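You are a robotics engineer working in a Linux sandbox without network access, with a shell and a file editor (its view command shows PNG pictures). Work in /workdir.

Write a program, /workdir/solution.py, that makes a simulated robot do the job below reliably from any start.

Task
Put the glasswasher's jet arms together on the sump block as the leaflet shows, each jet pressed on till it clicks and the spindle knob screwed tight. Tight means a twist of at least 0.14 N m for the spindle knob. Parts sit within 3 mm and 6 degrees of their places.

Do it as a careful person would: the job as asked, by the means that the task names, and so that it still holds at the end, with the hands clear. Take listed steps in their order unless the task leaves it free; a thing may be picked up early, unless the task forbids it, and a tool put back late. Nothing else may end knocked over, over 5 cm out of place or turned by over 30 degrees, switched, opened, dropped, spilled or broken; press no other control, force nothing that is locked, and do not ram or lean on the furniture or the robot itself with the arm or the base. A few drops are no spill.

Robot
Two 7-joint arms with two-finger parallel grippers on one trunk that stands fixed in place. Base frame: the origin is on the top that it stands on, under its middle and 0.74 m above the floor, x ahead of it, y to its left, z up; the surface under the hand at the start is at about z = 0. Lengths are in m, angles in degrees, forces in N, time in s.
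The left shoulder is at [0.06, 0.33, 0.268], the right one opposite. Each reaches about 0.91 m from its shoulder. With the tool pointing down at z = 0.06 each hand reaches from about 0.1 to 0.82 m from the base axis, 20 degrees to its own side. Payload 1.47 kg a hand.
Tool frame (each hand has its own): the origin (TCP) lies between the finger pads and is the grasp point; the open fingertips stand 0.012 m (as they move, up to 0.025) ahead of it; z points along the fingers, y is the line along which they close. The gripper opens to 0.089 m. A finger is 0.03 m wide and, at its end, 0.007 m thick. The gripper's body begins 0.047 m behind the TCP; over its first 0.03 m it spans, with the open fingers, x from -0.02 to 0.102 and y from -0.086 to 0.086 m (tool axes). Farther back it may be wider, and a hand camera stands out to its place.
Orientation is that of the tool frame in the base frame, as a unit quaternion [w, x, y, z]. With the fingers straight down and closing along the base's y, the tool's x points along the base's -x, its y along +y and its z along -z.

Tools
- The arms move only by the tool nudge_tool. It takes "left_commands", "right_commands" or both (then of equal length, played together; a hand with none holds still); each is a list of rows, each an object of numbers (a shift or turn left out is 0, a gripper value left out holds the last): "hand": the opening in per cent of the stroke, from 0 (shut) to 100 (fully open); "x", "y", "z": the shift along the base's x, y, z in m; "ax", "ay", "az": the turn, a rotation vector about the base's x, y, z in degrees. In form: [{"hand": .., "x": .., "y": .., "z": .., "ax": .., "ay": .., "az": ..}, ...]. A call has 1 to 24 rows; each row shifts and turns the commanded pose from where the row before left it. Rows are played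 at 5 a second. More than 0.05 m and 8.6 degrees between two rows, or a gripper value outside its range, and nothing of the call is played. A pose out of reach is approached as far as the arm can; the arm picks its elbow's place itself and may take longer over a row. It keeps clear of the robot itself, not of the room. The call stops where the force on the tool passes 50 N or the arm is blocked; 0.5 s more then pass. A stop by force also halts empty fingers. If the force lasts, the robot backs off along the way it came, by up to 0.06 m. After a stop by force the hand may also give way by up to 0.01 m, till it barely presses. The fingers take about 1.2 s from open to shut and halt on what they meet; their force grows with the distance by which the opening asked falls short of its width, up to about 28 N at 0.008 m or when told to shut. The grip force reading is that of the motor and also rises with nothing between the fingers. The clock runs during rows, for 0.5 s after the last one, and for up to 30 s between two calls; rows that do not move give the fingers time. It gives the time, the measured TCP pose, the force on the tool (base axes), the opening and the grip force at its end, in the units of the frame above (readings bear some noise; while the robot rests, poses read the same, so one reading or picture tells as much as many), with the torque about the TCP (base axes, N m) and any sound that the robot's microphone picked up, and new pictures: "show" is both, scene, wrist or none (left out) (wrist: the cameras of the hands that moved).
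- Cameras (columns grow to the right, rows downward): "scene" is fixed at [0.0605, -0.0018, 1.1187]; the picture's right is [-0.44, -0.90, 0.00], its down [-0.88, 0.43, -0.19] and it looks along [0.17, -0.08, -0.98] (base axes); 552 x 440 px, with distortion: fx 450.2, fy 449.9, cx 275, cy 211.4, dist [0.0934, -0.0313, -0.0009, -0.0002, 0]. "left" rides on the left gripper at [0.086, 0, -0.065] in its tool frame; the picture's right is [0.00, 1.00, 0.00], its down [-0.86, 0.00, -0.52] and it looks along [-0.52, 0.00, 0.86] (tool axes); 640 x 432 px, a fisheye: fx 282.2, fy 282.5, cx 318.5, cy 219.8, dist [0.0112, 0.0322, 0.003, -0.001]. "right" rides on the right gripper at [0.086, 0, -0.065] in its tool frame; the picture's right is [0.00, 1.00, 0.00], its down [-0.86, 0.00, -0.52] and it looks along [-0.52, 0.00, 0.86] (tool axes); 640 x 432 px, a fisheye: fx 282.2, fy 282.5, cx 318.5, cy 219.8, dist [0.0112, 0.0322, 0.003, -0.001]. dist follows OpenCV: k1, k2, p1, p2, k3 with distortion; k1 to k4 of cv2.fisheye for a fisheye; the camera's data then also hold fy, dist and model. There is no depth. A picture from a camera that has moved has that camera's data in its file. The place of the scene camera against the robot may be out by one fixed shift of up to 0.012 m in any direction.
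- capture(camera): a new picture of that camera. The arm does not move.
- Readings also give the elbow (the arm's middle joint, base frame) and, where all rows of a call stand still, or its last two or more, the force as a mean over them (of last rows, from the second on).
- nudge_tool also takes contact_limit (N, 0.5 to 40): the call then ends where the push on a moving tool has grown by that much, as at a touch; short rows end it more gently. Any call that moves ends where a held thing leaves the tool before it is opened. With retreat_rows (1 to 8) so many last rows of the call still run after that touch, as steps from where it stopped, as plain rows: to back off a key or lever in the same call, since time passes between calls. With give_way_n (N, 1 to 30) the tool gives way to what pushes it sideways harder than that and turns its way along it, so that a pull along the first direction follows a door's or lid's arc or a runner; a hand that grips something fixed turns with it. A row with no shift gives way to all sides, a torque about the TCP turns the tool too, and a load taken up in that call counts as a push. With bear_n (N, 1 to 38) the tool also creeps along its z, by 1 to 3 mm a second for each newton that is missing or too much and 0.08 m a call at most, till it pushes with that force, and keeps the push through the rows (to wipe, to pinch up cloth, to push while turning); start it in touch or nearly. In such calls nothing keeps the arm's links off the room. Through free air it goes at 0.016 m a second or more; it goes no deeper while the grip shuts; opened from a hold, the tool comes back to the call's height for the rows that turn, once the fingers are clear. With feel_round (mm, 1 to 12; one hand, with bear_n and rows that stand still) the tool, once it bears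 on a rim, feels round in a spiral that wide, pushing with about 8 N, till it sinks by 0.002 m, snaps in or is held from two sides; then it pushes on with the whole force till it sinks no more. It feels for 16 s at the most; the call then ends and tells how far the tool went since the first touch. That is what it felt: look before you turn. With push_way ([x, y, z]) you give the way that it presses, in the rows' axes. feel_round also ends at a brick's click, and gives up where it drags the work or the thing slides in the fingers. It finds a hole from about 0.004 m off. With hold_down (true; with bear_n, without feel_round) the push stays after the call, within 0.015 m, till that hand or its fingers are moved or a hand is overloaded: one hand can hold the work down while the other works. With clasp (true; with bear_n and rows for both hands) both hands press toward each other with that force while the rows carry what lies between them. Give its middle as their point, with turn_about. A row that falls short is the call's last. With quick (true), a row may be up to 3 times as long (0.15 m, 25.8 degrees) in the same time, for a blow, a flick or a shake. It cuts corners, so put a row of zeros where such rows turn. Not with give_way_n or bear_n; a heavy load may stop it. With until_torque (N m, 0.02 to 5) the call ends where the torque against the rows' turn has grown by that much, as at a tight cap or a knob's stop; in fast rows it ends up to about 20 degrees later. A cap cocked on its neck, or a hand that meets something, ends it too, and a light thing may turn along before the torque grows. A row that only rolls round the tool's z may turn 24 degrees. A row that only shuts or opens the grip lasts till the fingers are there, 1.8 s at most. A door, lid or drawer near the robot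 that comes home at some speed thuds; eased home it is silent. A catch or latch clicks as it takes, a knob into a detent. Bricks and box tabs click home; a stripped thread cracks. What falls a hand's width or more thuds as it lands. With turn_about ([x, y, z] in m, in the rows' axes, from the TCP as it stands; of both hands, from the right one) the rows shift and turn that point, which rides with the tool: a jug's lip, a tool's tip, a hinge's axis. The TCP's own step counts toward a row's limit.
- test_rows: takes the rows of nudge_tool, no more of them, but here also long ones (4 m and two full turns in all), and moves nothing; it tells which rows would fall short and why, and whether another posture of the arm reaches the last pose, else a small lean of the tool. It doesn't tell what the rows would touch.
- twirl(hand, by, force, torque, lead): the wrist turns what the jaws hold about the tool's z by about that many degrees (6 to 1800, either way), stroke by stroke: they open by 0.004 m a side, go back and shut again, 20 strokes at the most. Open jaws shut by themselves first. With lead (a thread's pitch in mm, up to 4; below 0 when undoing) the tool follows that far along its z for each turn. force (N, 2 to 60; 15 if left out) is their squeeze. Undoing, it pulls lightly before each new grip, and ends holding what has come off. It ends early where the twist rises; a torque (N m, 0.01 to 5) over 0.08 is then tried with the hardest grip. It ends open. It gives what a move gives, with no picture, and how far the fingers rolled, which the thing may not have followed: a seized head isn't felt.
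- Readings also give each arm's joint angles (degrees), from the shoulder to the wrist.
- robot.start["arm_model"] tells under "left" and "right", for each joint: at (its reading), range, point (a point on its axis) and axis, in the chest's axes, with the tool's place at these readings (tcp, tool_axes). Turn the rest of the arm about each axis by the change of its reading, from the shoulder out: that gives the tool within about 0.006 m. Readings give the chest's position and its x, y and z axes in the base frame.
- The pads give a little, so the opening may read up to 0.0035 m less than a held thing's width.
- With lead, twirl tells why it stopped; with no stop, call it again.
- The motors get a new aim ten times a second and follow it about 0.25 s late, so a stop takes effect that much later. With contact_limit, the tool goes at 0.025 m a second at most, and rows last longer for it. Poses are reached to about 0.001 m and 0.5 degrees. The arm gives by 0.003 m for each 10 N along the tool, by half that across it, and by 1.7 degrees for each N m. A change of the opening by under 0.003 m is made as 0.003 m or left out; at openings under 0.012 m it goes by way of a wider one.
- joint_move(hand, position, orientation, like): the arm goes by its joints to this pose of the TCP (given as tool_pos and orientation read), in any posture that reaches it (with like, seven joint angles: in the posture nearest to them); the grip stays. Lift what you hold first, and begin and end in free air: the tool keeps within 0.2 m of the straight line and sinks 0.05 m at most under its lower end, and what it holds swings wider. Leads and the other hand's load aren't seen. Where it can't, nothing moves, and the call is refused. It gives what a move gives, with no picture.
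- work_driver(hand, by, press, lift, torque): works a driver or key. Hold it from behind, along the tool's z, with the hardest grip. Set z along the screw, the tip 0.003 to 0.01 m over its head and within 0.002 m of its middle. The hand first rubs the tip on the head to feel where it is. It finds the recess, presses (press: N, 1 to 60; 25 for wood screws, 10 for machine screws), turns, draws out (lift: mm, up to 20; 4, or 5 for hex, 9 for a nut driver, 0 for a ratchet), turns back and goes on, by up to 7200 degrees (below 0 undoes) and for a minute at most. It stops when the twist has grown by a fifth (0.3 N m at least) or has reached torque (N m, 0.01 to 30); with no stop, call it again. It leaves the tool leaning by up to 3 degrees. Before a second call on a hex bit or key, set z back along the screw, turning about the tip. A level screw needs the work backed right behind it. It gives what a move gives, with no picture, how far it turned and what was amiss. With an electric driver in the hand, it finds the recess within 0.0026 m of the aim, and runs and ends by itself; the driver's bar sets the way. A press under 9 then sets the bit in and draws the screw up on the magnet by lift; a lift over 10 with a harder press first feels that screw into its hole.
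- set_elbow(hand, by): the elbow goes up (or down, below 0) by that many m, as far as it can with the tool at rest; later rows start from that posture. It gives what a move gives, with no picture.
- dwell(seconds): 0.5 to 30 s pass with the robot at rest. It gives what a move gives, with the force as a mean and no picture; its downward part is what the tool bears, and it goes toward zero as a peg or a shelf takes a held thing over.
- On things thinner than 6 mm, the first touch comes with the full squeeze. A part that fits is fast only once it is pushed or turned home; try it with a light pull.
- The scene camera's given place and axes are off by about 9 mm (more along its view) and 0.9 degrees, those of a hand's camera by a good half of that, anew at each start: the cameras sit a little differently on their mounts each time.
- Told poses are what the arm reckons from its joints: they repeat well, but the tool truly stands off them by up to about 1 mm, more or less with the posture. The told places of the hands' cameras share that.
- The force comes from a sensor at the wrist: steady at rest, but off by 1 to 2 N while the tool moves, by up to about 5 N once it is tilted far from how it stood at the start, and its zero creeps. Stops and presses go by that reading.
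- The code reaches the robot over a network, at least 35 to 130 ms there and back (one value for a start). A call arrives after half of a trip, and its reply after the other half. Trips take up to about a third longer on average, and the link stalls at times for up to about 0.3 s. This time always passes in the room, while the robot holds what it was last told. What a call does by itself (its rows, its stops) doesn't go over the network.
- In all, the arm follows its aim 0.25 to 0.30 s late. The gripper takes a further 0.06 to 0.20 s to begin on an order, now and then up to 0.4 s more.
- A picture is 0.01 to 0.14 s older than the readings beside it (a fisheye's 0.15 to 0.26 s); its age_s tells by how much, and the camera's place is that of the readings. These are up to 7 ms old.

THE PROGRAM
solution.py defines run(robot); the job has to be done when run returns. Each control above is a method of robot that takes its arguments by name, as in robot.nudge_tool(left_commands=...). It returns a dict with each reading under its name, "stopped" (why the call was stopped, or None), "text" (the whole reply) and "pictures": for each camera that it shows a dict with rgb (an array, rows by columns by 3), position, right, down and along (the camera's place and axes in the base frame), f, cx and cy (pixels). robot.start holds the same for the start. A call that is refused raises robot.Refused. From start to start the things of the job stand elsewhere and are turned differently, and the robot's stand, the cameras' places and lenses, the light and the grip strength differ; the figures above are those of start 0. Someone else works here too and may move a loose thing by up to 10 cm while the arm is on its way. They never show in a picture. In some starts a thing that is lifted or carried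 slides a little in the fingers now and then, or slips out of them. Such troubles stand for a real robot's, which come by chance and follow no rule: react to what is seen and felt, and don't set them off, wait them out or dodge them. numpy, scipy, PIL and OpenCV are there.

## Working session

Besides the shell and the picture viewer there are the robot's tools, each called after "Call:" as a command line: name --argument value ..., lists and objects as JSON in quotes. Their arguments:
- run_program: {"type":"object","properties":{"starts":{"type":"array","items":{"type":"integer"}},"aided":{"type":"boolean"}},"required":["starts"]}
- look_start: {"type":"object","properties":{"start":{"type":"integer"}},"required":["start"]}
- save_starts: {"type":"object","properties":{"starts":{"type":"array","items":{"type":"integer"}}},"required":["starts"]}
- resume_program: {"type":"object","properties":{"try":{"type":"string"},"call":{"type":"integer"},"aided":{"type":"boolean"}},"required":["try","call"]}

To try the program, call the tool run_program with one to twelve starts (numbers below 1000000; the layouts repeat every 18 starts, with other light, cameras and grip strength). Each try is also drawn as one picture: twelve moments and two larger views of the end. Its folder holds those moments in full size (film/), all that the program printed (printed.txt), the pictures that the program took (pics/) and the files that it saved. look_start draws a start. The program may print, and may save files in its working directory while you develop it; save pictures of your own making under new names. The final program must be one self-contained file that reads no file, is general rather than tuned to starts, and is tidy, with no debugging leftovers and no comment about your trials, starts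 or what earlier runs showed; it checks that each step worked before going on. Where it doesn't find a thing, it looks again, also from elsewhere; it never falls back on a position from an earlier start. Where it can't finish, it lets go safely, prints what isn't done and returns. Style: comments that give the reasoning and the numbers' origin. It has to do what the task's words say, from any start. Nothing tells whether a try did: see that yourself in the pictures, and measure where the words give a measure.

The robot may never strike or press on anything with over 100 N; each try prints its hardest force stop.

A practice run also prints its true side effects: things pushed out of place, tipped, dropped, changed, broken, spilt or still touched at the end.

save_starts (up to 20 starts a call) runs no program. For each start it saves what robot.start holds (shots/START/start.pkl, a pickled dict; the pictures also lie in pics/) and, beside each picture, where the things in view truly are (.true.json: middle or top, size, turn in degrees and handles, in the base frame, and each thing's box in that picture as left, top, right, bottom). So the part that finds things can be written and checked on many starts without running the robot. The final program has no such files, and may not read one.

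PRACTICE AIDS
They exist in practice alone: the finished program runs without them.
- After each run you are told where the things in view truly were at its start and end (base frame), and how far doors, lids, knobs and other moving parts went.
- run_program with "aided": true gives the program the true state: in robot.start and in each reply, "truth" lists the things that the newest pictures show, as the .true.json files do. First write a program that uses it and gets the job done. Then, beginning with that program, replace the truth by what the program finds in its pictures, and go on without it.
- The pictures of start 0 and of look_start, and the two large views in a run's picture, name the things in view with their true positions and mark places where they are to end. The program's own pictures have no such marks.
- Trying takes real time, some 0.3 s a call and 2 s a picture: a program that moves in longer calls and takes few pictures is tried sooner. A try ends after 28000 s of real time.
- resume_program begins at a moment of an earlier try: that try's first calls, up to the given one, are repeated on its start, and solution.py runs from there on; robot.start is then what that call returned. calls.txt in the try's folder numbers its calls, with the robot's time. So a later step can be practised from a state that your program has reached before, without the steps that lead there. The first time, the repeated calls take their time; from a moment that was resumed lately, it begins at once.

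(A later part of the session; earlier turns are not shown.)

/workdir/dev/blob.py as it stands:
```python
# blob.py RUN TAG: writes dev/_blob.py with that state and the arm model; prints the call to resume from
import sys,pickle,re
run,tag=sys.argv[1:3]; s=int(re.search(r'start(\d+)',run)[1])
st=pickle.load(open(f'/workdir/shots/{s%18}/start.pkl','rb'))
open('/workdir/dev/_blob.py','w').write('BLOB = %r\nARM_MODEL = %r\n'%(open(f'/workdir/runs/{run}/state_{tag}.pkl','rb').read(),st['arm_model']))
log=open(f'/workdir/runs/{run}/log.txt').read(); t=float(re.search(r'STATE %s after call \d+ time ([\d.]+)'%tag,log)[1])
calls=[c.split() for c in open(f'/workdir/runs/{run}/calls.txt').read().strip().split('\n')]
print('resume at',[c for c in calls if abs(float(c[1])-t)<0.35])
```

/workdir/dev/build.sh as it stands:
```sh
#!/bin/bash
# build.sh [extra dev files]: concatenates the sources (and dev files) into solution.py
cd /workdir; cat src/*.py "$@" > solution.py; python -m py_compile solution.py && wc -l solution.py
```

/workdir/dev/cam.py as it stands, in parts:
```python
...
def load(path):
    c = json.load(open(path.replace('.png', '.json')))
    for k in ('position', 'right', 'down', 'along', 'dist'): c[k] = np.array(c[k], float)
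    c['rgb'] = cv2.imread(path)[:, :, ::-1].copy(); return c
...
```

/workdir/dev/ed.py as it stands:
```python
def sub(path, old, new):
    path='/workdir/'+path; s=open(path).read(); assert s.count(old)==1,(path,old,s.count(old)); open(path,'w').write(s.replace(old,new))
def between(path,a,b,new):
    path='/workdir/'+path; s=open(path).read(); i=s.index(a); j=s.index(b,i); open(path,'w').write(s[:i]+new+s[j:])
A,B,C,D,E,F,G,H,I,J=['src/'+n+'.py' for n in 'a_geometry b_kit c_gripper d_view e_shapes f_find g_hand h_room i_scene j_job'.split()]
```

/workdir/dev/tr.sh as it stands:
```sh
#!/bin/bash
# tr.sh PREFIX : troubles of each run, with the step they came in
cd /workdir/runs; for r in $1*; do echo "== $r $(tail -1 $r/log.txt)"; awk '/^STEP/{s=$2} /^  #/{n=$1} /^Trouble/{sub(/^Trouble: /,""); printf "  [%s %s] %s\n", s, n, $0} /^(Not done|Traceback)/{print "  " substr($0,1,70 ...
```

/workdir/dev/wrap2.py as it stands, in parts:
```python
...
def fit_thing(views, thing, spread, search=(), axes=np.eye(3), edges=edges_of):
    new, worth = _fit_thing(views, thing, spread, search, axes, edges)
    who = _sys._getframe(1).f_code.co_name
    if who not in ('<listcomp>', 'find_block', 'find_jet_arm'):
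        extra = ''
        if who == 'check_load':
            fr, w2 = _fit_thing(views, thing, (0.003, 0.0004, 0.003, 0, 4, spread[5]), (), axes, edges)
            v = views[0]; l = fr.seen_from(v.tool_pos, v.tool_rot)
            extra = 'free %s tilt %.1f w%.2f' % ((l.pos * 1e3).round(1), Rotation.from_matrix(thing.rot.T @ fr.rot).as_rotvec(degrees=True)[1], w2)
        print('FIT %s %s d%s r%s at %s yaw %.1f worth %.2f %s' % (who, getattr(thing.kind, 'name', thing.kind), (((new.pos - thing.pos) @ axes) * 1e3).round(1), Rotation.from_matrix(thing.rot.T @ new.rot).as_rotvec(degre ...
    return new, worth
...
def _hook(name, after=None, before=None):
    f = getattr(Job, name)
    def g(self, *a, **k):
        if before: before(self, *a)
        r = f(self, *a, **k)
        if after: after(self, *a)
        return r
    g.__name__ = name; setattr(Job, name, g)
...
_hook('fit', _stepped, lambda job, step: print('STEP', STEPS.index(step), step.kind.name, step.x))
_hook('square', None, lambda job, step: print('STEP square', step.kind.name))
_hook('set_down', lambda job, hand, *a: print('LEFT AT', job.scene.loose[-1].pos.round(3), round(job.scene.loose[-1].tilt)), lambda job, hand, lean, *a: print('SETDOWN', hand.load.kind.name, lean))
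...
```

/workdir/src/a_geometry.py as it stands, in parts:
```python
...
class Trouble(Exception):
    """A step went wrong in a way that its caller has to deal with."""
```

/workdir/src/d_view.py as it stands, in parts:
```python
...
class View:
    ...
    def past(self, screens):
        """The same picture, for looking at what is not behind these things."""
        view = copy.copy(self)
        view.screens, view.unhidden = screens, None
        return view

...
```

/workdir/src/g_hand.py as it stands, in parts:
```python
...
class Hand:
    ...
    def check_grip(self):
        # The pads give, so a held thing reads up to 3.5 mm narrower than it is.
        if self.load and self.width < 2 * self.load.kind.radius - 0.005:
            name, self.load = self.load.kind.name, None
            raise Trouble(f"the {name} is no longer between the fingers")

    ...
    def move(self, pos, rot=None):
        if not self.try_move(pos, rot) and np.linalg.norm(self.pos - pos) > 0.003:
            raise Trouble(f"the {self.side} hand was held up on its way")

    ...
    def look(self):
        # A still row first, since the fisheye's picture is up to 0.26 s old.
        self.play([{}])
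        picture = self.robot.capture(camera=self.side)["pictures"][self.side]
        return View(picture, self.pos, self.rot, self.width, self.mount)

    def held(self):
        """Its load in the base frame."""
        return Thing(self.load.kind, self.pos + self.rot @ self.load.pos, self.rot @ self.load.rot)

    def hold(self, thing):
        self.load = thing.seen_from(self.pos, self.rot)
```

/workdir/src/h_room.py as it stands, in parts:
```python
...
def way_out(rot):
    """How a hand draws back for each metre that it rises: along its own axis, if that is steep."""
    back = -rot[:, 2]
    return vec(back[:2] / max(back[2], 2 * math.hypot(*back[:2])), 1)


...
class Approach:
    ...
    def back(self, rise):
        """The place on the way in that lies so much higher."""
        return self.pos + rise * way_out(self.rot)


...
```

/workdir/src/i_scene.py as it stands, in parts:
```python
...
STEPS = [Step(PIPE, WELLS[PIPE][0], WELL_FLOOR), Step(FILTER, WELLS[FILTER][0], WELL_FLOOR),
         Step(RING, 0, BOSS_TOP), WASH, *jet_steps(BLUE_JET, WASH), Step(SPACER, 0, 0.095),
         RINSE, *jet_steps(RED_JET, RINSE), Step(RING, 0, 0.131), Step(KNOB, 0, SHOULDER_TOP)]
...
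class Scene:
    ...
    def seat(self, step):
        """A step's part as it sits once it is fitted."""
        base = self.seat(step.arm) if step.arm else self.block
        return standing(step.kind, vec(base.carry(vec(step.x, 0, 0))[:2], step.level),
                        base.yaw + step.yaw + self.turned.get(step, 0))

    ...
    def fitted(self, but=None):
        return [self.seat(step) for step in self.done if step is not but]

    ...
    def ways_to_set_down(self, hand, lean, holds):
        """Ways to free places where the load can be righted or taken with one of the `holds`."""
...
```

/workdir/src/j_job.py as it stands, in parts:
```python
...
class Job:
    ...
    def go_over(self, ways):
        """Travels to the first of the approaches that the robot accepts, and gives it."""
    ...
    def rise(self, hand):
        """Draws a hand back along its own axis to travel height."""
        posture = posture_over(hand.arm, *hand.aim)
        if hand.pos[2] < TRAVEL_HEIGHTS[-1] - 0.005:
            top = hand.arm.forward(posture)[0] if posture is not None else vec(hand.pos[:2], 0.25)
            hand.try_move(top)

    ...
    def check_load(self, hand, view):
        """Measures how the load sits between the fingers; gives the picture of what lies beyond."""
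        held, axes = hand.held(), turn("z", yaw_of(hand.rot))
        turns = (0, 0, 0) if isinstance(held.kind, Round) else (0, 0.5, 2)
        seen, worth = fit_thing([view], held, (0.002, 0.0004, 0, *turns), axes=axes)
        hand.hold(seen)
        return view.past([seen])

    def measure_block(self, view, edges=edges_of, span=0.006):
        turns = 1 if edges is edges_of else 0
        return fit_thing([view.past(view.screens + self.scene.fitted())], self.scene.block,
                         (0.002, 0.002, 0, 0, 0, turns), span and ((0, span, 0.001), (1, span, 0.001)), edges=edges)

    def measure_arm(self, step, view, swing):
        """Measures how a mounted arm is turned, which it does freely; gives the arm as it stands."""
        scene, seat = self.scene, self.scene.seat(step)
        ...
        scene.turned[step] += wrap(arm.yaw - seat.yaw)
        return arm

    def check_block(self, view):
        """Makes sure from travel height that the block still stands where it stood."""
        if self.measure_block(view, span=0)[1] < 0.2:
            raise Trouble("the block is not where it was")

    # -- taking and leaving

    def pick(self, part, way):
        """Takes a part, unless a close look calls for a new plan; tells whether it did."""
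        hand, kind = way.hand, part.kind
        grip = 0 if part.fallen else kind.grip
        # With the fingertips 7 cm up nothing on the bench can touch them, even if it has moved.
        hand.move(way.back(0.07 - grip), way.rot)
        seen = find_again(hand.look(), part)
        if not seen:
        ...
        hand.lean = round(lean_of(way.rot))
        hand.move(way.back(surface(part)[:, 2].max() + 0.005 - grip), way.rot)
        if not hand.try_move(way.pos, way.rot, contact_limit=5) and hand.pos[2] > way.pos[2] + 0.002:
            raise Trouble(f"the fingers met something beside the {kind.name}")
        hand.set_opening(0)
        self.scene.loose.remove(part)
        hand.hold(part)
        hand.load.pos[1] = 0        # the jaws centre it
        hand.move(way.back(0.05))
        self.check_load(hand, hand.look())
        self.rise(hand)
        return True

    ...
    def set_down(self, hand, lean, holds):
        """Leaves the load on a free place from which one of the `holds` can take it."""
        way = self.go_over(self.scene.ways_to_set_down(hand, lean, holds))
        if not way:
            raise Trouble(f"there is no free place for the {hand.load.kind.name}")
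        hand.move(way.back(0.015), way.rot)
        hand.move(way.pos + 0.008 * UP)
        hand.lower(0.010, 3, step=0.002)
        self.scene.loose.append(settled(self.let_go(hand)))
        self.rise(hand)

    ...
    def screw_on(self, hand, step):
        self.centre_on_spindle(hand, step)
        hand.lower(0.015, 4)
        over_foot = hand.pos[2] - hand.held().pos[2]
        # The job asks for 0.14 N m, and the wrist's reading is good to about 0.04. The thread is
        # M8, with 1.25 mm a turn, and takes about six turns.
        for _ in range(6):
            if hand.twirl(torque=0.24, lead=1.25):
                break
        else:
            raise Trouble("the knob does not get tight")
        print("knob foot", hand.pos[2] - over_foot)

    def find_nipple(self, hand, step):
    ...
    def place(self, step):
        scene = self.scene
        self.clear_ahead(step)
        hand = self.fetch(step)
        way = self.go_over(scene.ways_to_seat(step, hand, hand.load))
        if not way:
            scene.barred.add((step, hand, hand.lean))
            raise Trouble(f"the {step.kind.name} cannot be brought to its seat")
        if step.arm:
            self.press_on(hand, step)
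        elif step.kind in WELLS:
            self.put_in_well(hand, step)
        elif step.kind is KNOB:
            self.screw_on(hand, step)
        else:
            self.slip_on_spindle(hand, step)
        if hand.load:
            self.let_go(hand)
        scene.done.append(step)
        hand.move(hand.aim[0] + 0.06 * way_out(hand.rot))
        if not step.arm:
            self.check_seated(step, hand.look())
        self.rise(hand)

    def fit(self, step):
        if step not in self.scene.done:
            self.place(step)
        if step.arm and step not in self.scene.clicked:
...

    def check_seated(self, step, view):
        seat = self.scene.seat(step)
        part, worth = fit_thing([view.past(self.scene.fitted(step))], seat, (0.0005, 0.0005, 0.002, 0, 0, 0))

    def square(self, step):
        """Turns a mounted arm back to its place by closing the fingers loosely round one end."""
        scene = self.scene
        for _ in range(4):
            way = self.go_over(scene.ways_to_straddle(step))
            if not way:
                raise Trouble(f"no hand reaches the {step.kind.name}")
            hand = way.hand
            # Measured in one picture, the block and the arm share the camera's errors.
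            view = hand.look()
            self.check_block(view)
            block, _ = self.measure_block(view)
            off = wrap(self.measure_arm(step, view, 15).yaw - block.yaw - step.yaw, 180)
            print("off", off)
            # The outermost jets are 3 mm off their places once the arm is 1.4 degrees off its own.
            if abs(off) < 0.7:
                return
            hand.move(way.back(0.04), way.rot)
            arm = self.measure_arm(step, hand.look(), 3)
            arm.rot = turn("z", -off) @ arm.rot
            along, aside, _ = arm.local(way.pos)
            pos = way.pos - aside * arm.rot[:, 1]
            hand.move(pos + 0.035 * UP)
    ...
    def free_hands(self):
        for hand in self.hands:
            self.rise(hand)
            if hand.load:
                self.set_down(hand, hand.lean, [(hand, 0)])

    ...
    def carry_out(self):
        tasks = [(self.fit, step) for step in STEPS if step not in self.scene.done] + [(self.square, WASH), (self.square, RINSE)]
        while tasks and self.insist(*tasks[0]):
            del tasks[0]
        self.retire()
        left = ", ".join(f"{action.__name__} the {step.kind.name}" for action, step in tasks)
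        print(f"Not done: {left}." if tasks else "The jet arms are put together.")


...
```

```bash
cd /workdir; cp -r src src_bak5; cat > /tmp/e.py <<'EOF'
exec(open('/workdir/dev/ed.py').read())
sub(J,'''        seen, worth = fit_thing([view], held, (0.002, 0.0004, 0, *turns), axes=axes)
        hand.hold(seen)
''','''        seen, worth = fit_thing([view], held, (0.002, 0.0004, 0, *turns), axes=axes)
        slid, rival = fit_thing([view], held, (0.002, 0.0004, 0.002, *turns),
                                ((0, 0.005, 0.001), (2, 0.006, 0.001)), axes)
        # One picture tells the height too poorly to fit a part by, so one that has slid is taken anew.
        if rival > max(1.9 * worth, 0.5):
            hand.hold(slid)
            raise Trouble(f"the {held.kind.name} has slid in the fingers")
        if max(worth, rival) < 0.3:
            raise Trouble(f"the {held.kind.name} sits askew in the fingers")
        hand.hold(seen)
''')
sub(J,'''        hand.move(way.back(0.05))
        self.check_load(hand, hand.look())
        self.rise(hand)
''','''        hand.check_grip()
        self.rise(hand)
''')
sub(J,'''        print("knob foot", hand.pos[2] - over_foot)
''','''        if hand.pos[2] - over_foot > step.level + 0.007:
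            raise Trouble("the knob has jammed on the thread")
''')
sub(J,'''        scene.done.append(step)
        hand.move(hand.aim[0] + 0.06 * way_out(hand.rot))
        if not step.arm:
            self.check_seated(step, hand.look())
        self.rise(hand)
''','''        hand.move(hand.aim[0] + 0.06 * way_out(hand.rot))
        # What counts for a jet is its click.
        seated = step.arm or self.shows_seated(hand.look(), step)
        self.rise(hand)
        if not (seated or self.shows_seated(hand.look(), step)):
            raise Trouble(f"the {step.kind.name} has not stayed on its seat")
        scene.done.append(step)
''')
between(J,'    def check_seated(','    def square(','')
sub(J,'''    # -- taking and leaving
''','''    def shows_seated(self, view, step):
        turns = 0 if isinstance(step.kind, Round) else 2
        return fit_thing([view.past(self.scene.fitted())], self.scene.seat(step), (0.001, 0.001, 0.001, 0, 0, turns),
                         ((0, 0.003, 0.001), (1, 0.003, 0.001)))[1] > 0.3

    # -- taking and leaving
''')
sub(J,'''            print("off", off)
''','')
sub(J,''' for step in STEPS if step not in self.scene.done] +''',''' for step in STEPS] +''')
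sub('dev/wrap2.py','''        if who == 'check_load':
''','''        if who == 'check_load' and search: who = 'rival'
        if 0:
''')
EOF
python /tmp/e.py; grep -n "off" runs/024_start66/log.txt | head; for s in 75 77 81; do echo == $s; grep -h "FOUND\|NOWAY" runs/028_start$s/log.txt; done; python - <<'EOF'
import pickle,glob
for s in (75,77,81):
    r=pickle.load(open(sorted(glob.glob(f'/workdir/runs/028_start{s}/snap*'))[-1],'rb'))
    print(s,[(t['name'],t.get('tilt')) for t in r['truth'] or []])
EOF
```

```text
971:off -4.8199660729703595
988:off 1.6073045815562068
1005:off -0.34185616931380025
1017:off 1.2158670612709273
1033:off -0.17022713055307293
== 75
FOUND blue jet [0.447 0.012 0.009] 0 0
FOUND blue jet [0.551 0.209 0.009] 0 0
FOUND spindle knob [0.438 0.427 0.008] 0 0
FOUND blue jet [0.509 0.086 0.009] 0 0
FOUND red jet [ 0.257 -0.071  0.009] 0 0
FOUND filter [ 0.194 -0.313  0.025] 0 0
FOUND slip ring [0.29  0.124 0.004] 0 0
FOUND blue jet [0.194 0.141 0.009] 0 0
FOUND blue jet [ 0.218 -0.249  0.009] 0 0
FOUND spacer [0.206 0.163 0.011] 0 0
FOUND blue jet [0.205 0.275 0.009] 0 0
FOUND slip ring [0.26  0.249 0.004] 0 0
FOUND red jet [0.261 0.338 0.009] 0 0
FOUND overflow pipe [0.28  0.055 0.026] 0 0
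== 77
FOUND overflow pipe [0.221 0.192 0.026] 0 0
FOUND blue jet [0.398 0.018 0.009] 0 0
FOUND spindle knob [ 0.196 -0.402  0.008] 0 0
FOUND blue jet [ 0.231 -0.05   0.009] 0 0
FOUND blue jet [0.307 0.187 0.009] 0 0
FOUND slip ring [0.3   0.042 0.004] 0 0
FOUND spacer [0.265 0.227 0.011] 0 0
FOUND filter [ 0.177 -0.207  0.025] 0 0
FOUND blue jet [0.498 0.387 0.009] 0 0
FOUND blue jet [0.476 0.203 0.009] 0 0
FOUND slip ring [0.109 0.119 0.004] 0 0
FOUND blue jet [0.546 0.22  0.009] 0 0
FOUND red jet [ 0.483 -0.52   0.009] 0 0
FOUND red jet [ 0.124 -0.165  0.009] 0 0
== 81
FOUND blue jet [0.467 0.283 0.009] 0 0
FOUND red jet [0.553 0.087 0.009] 0 0
FOUND blue jet [ 0.346 -0.01   0.009] 0 0
FOUND blue jet [ 0.239 -0.004  0.009] 0 0
FOUND blue jet [ 0.123 -0.054  0.009] 0 0
FOUND blue jet [0.273 0.035 0.009] 0 0
FOUND slip ring [0.581 0.119 0.004] 0 0
FOUND slip ring [0.235 0.33  0.004] 0 0
FOUND blue jet [0.24  0.426 0.009] 0 0
FOUND spacer [0.734 0.236 0.011] 0 0
FOUND red jet [ 0.189 -0.422  0.009] 0 0
FOUND overflow pipe [0.251 0.119 0.026] 0 0
FOUND filter [0.66  0.469 0.025] 180 0
NOWAY
75 []
77 [('filter', 0), ('overflow pipe', 0), ('slip ring', 0), ('slip ring', 0), ('wash arm', 0), ('spacer', 180), ('rinse arm', 0), ('blue jet', 135), ('blue jet', 88), ('blue jet', 90), ('blue jet', 88), ('blue jet', 88), ('blue jet', 0), ('red jet', 0), ('red jet', 0), ('spindle knob', 0)]
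81 [('filter', 87), ('overflow pipe', 90), ('slip ring', 0), ('slip ring', 0), ('wash arm', 0), ('spacer', 90), ('rinse arm', 0), ('blue jet', 88), ('blue jet', 90), ('blue jet', 135), ('blue jet', 88), ('blue jet', 86), ('red jet', 0), ('red jet', 88), ('spindle knob', 0), ('sump block', 0)]
```

```bash
cd /workdir; python - <<'EOF'
exec(open('/workdir/dev/ed.py').read())
sub(J,'''        hand.check_grip()
        self.rise(hand)
''','''        self.rise(hand)
''')
sub('dev/wrap2.py',"_hook('square', None,","_hook('square', None,") 
EOF
python dev/blob.py 028_start77 drop; dev/build.sh dev/_blob.py dev/wrap.py dev/wrap2.py
```

```text
resume at [['291', '373.9', 's', 'nudge_tool'], ['292', '373.9', 's', 'capture']]
2101 solution.py
```

Call:
resume_program --try "028_start77" --call 292 --aided true

```text
start 77: the program ran to its end; ended at 1391 s after 825 calls; force stops 0; side effects: none; picture: runs/029_start77/film.png
truly, at the start (base frame, m): filter middle [0.175, -0.205, 0.025], turned -1.0 degrees; overflow pipe middle [0.339, -0.383, 0.026], turned -179.0 degrees; slip ring middle [0.297, 0.041, 0.005], turned -166.0 degrees; slip ring middle [0.108, 0.117, 0.005], turned -111.0 degrees; wash arm middle [0.399, 0.268, 0.014], turned -91.0 degrees; spacer middle [0.426, -0.265, 0.011], turned -7.0 degrees; rinse arm middle [0.307, 0.306, 0.011], turned -73.0 degrees; blue jet middle [0.147, -0.026, 0.009], turned 56.0 degrees; blue jet middle [0.49, 0.27, 0.009], turned -147.0 degrees; blue jet middle [0.234, -0.146, 0.009], turned 88.0 degrees; blue jet middle [0.423, -0.098, 0.009], turned 2.0 degrees; blue jet middle [0.2, -0.087, 0.009], turned -116.0 degrees; blue jet middle [0.359, 0.073, 0.009], turned 170.0 degrees;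 red jet middle [0.49, -0.454, 0.009], turned -46.0 degrees; red jet middle [0.121, -0.165, 0.009], turned -107.0 degrees; spindle knob middle [0.194, -0.404, 0.008], turned -95.0 degrees
truly, at the end (base frame, m):
```

```bash
cd /workdir; ls runs | tail -3; ls runs/029_start77 | grep -v snap | head -40; cat runs/029_start77/printed.txt | tail -20; dev/tr.sh 029; grep -E "^(STEP|PICK|SETDOWN|LEFT|TAMP|Trouble|Not done|The jet)" runs/029_start77/log.txt | cut -c1-130
```

```text
028_start77
028_start81
029_start77
calls.txt
film
film.png
log.txt
pics
printed.txt
solution.py
state_0.pkl
state_1.pkl
state_2.pkl
state_3.pkl
state_4.pkl
state_5.pkl
state_6.pkl
state_7.pkl
== 029_start77 cpu 53
  [5 #168] the blue jet is not where it was.
  [8 #457] there is no free place for the blue jet.
  [8 #530] there is no free place for the blue jet.
  [8 #602] there is no free place for the blue jet.
  [8 #674] there is no free place for the blue jet.
  [8 #746] there is no free place for the blue jet.
  [8 #818] there is no free place for the blue jet.
  Not done: fit the blue jet, fit the blue jet, fit the spacer, fit the 
STEP 0 overflow pipe -0.068
PICK overflow pipe right [0.221 0.192 0.   ] tilt 0 yaw -110 lean -0
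STEP 1 filter 0.068
PICK filter left [ 0.177 -0.207  0.   ] tilt 0 yaw -140 lean 8
STEP 2 slip ring 0
PICK slip ring right [0.3   0.042 0.   ] tilt 0 yaw -120 lean -0
STEP 3 wash arm 0
PICK wash arm left [0.398 0.265 0.   ] tilt 0 yaw 90 lean -0
STEP 4 blue jet 0.048
PICK blue jet right [0.398 0.018 0.   ] tilt 0 yaw -130 lean -0
TAMP
STEP 5 blue jet -0.048
PICK blue jet right [ 0.231 -0.05   0.   ] tilt 0 yaw -60 lean -0
Trouble: the blue jet is not where it was.
STEP 5 blue jet -0.048
PICK blue jet right [ 0.299 -0.005  0.   ] tilt 0 yaw -80 lean -0
PICK blue jet left [0.546 0.22  0.   ] tilt 0 yaw -110 lean -0
PICK blue jet left [0.477 0.199 0.   ] tilt 0 yaw -180 lean -0
PICK blue jet left [0.498 0.387 0.   ] tilt 0 yaw -170 lean -0
PICK blue jet left [0.308 0.186 0.   ] tilt 0 yaw -160 lean -0
PICK blue jet left [0.547 0.219 0.015] tilt 133 yaw -42 lean 8
PICK blue jet left [0.544 0.215 0.009] tilt 90 yaw -66 lean 8
SETDOWN blue jet -60
LEFT AT [0.48 0.48 0.  ] 0
PICK blue jet left [0.48 0.48 0.  ] tilt 0 yaw -160 lean -0
STEP 6 blue jet 0.084
PICK blue jet left [0.475 0.207 0.009] tilt 90 yaw 90 lean 8
SETDOWN blue jet -60
LEFT AT [0.51  0.479 0.   ] 0
PICK blue jet left [0.51  0.479 0.   ] tilt 0 yaw -160 lean -0
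TAMP
STEP 7 blue jet -0.084
PICK blue jet left [ 0.299 -0.001  0.015] tilt 133 yaw 18 lean 8
SETDOWN blue jet -35.0
LEFT AT [0.15  0.    0.009] 90
PICK blue jet left [0.489 0.388 0.009] tilt 90 yaw -180 lean 8
SETDOWN blue jet -60
LEFT AT [0.539 0.36  0.   ] 0
PICK blue jet left [0.539 0.36  0.   ] tilt 0 yaw -180 lean -0
STEP 8 blue jet 0.12
PICK blue jet left [0.314 0.186 0.009] tilt 90 yaw 18 lean 8
SETDOWN blue jet -60
Trouble: there is no free place for the blue jet.
SETDOWN blue jet 8
LEFT AT [0.54  0.24  0.009] 90
STEP 8 blue jet 0.12
PICK blue jet right [ 0.148 -0.002  0.   ] tilt 0 yaw -100 lean -0
PICK blue jet left [0.55 0.24 0.  ] tilt 0 yaw -190 lean 8
PICK blue jet left [0.54  0.24  0.009] tilt 90 yaw -180 lean 8
SETDOWN blue jet -60
Trouble: there is no free place for the blue jet.
SETDOWN blue jet 8
LEFT AT [0.539 0.24  0.009] 90
STEP 8 blue jet 0.12
PICK blue jet right [ 0.147 -0.002  0.   ] tilt 0 yaw -100 lean -0
PICK blue jet left [0.549 0.24  0.   ] tilt 0 yaw -190 lean 8
PICK blue jet left [0.539 0.24  0.009] tilt 90 yaw -180 lean 8
SETDOWN blue jet -60
Trouble: there is no free place for the blue jet.
SETDOWN blue jet 8
LEFT AT [0.54  0.241 0.009] 90
STEP 8 blue jet 0.12
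PICK blue jet right [ 0.147 -0.001  0.   ] tilt 0 yaw -100 lean -0
PICK blue jet left [0.55 0.24 0.  ] tilt 0 yaw -190 lean 8
PICK blue jet left [0.54  0.24  0.009] tilt 90 yaw -180 lean 8
SETDOWN blue jet -60
Trouble: there is no free place for the blue jet.
SETDOWN blue jet 8
LEFT AT [0.539 0.24  0.009] 90
STEP 8 blue jet 0.12
PICK blue jet right [ 0.148 -0.002  0.   ] tilt 0 yaw -100 lean -0
PICK blue jet left [0.549 0.239 0.   ] tilt 0 yaw -190 lean 8
PICK blue jet left [0.539 0.239 0.009] tilt 90 yaw -180 lean 8
SETDOWN blue jet -60
Trouble: there is no free place for the blue jet.
SETDOWN blue jet 8
LEFT AT [0.54  0.241 0.009] 90
STEP 8 blue jet 0.12
PICK blue jet right [ 0.147 -0.001  0.   ] tilt 0 yaw -100 lean -0
PICK blue jet left [0.549 0.24  0.   ] tilt 0 yaw -190 lean 8
PICK blue jet left [0.539 0.24  0.009] tilt 90 yaw -180 lean 8
SETDOWN blue jet -60
Trouble: there is no free place for the blue jet.
SETDOWN blue jet 8
LEFT AT [0.54  0.241 0.009] 90
Not done: fit the blue jet, fit the blue jet, fit the spacer, fit the rinse arm, fit the red jet, fit the red jet, fit the slip ri
```

View /workdir/runs/029_start77/film.png

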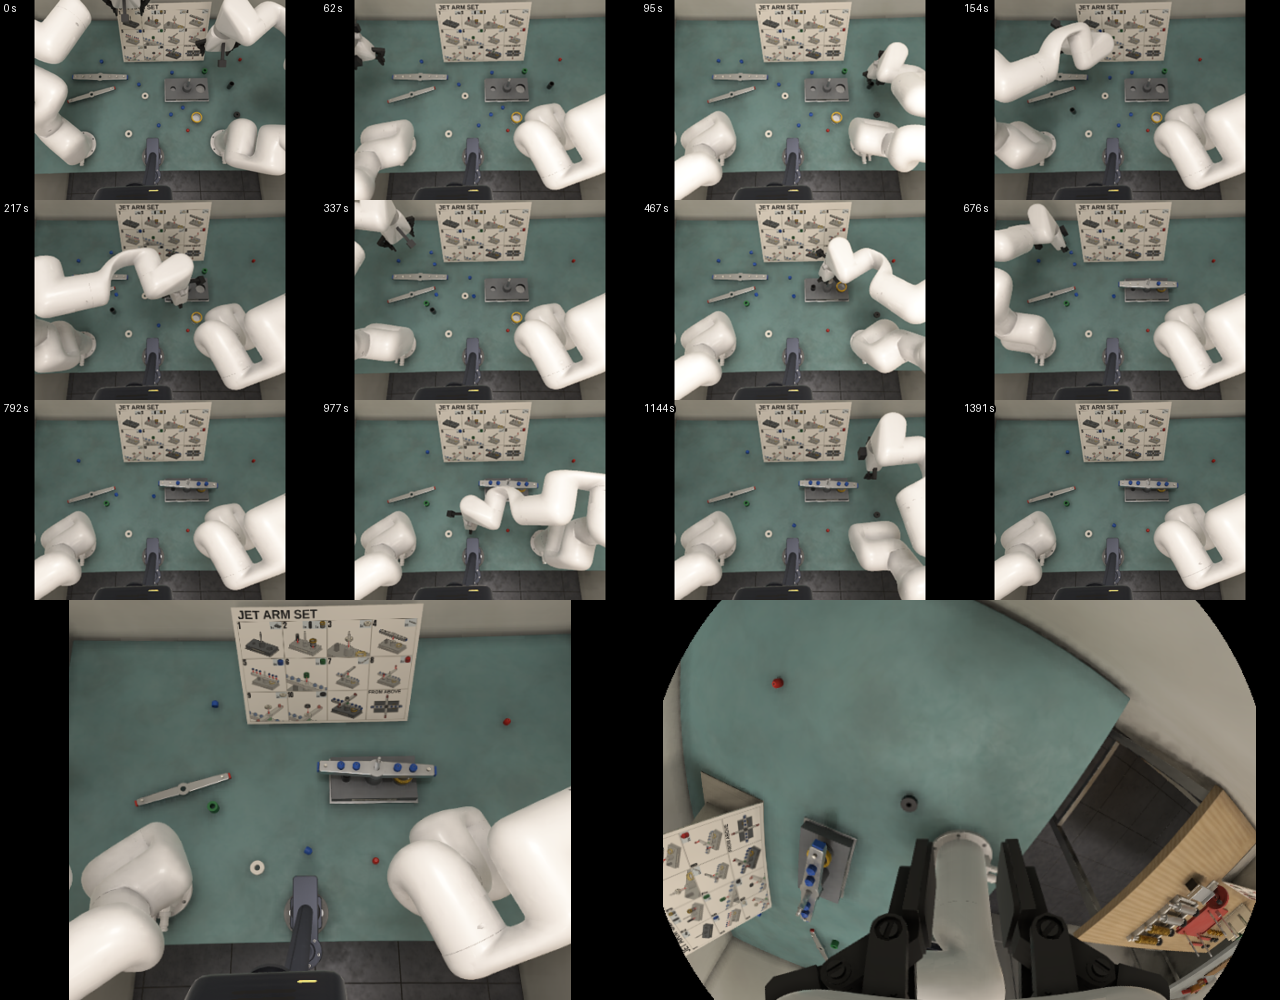

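```bash
cd /workdir; python - <<'EOF'
exec(open('/workdir/dev/ed.py').read())
sub(J,'''        """Leaves the load on a free place from which one of the `holds` can take it."""
        way = self.go_over(self.scene.ways_to_set_down(hand, lean, holds))
''','''        """Leaves the load where one of the `holds` can take it, or else where this hand can."""
        way = self.go_over(way for takers in (holds, [(hand, 0)]) if takers
                           for way in self.scene.ways_to_set_down(hand, lean, takers))
''')
sub(J,'''self.set_down(hand, hand.lean, [(hand, 0)])''','''self.set_down(hand, hand.lean, [])''')
EOF
dev/build.sh dev/wrap.py dev/wrap2.py
```

```text
2100 solution.py
```

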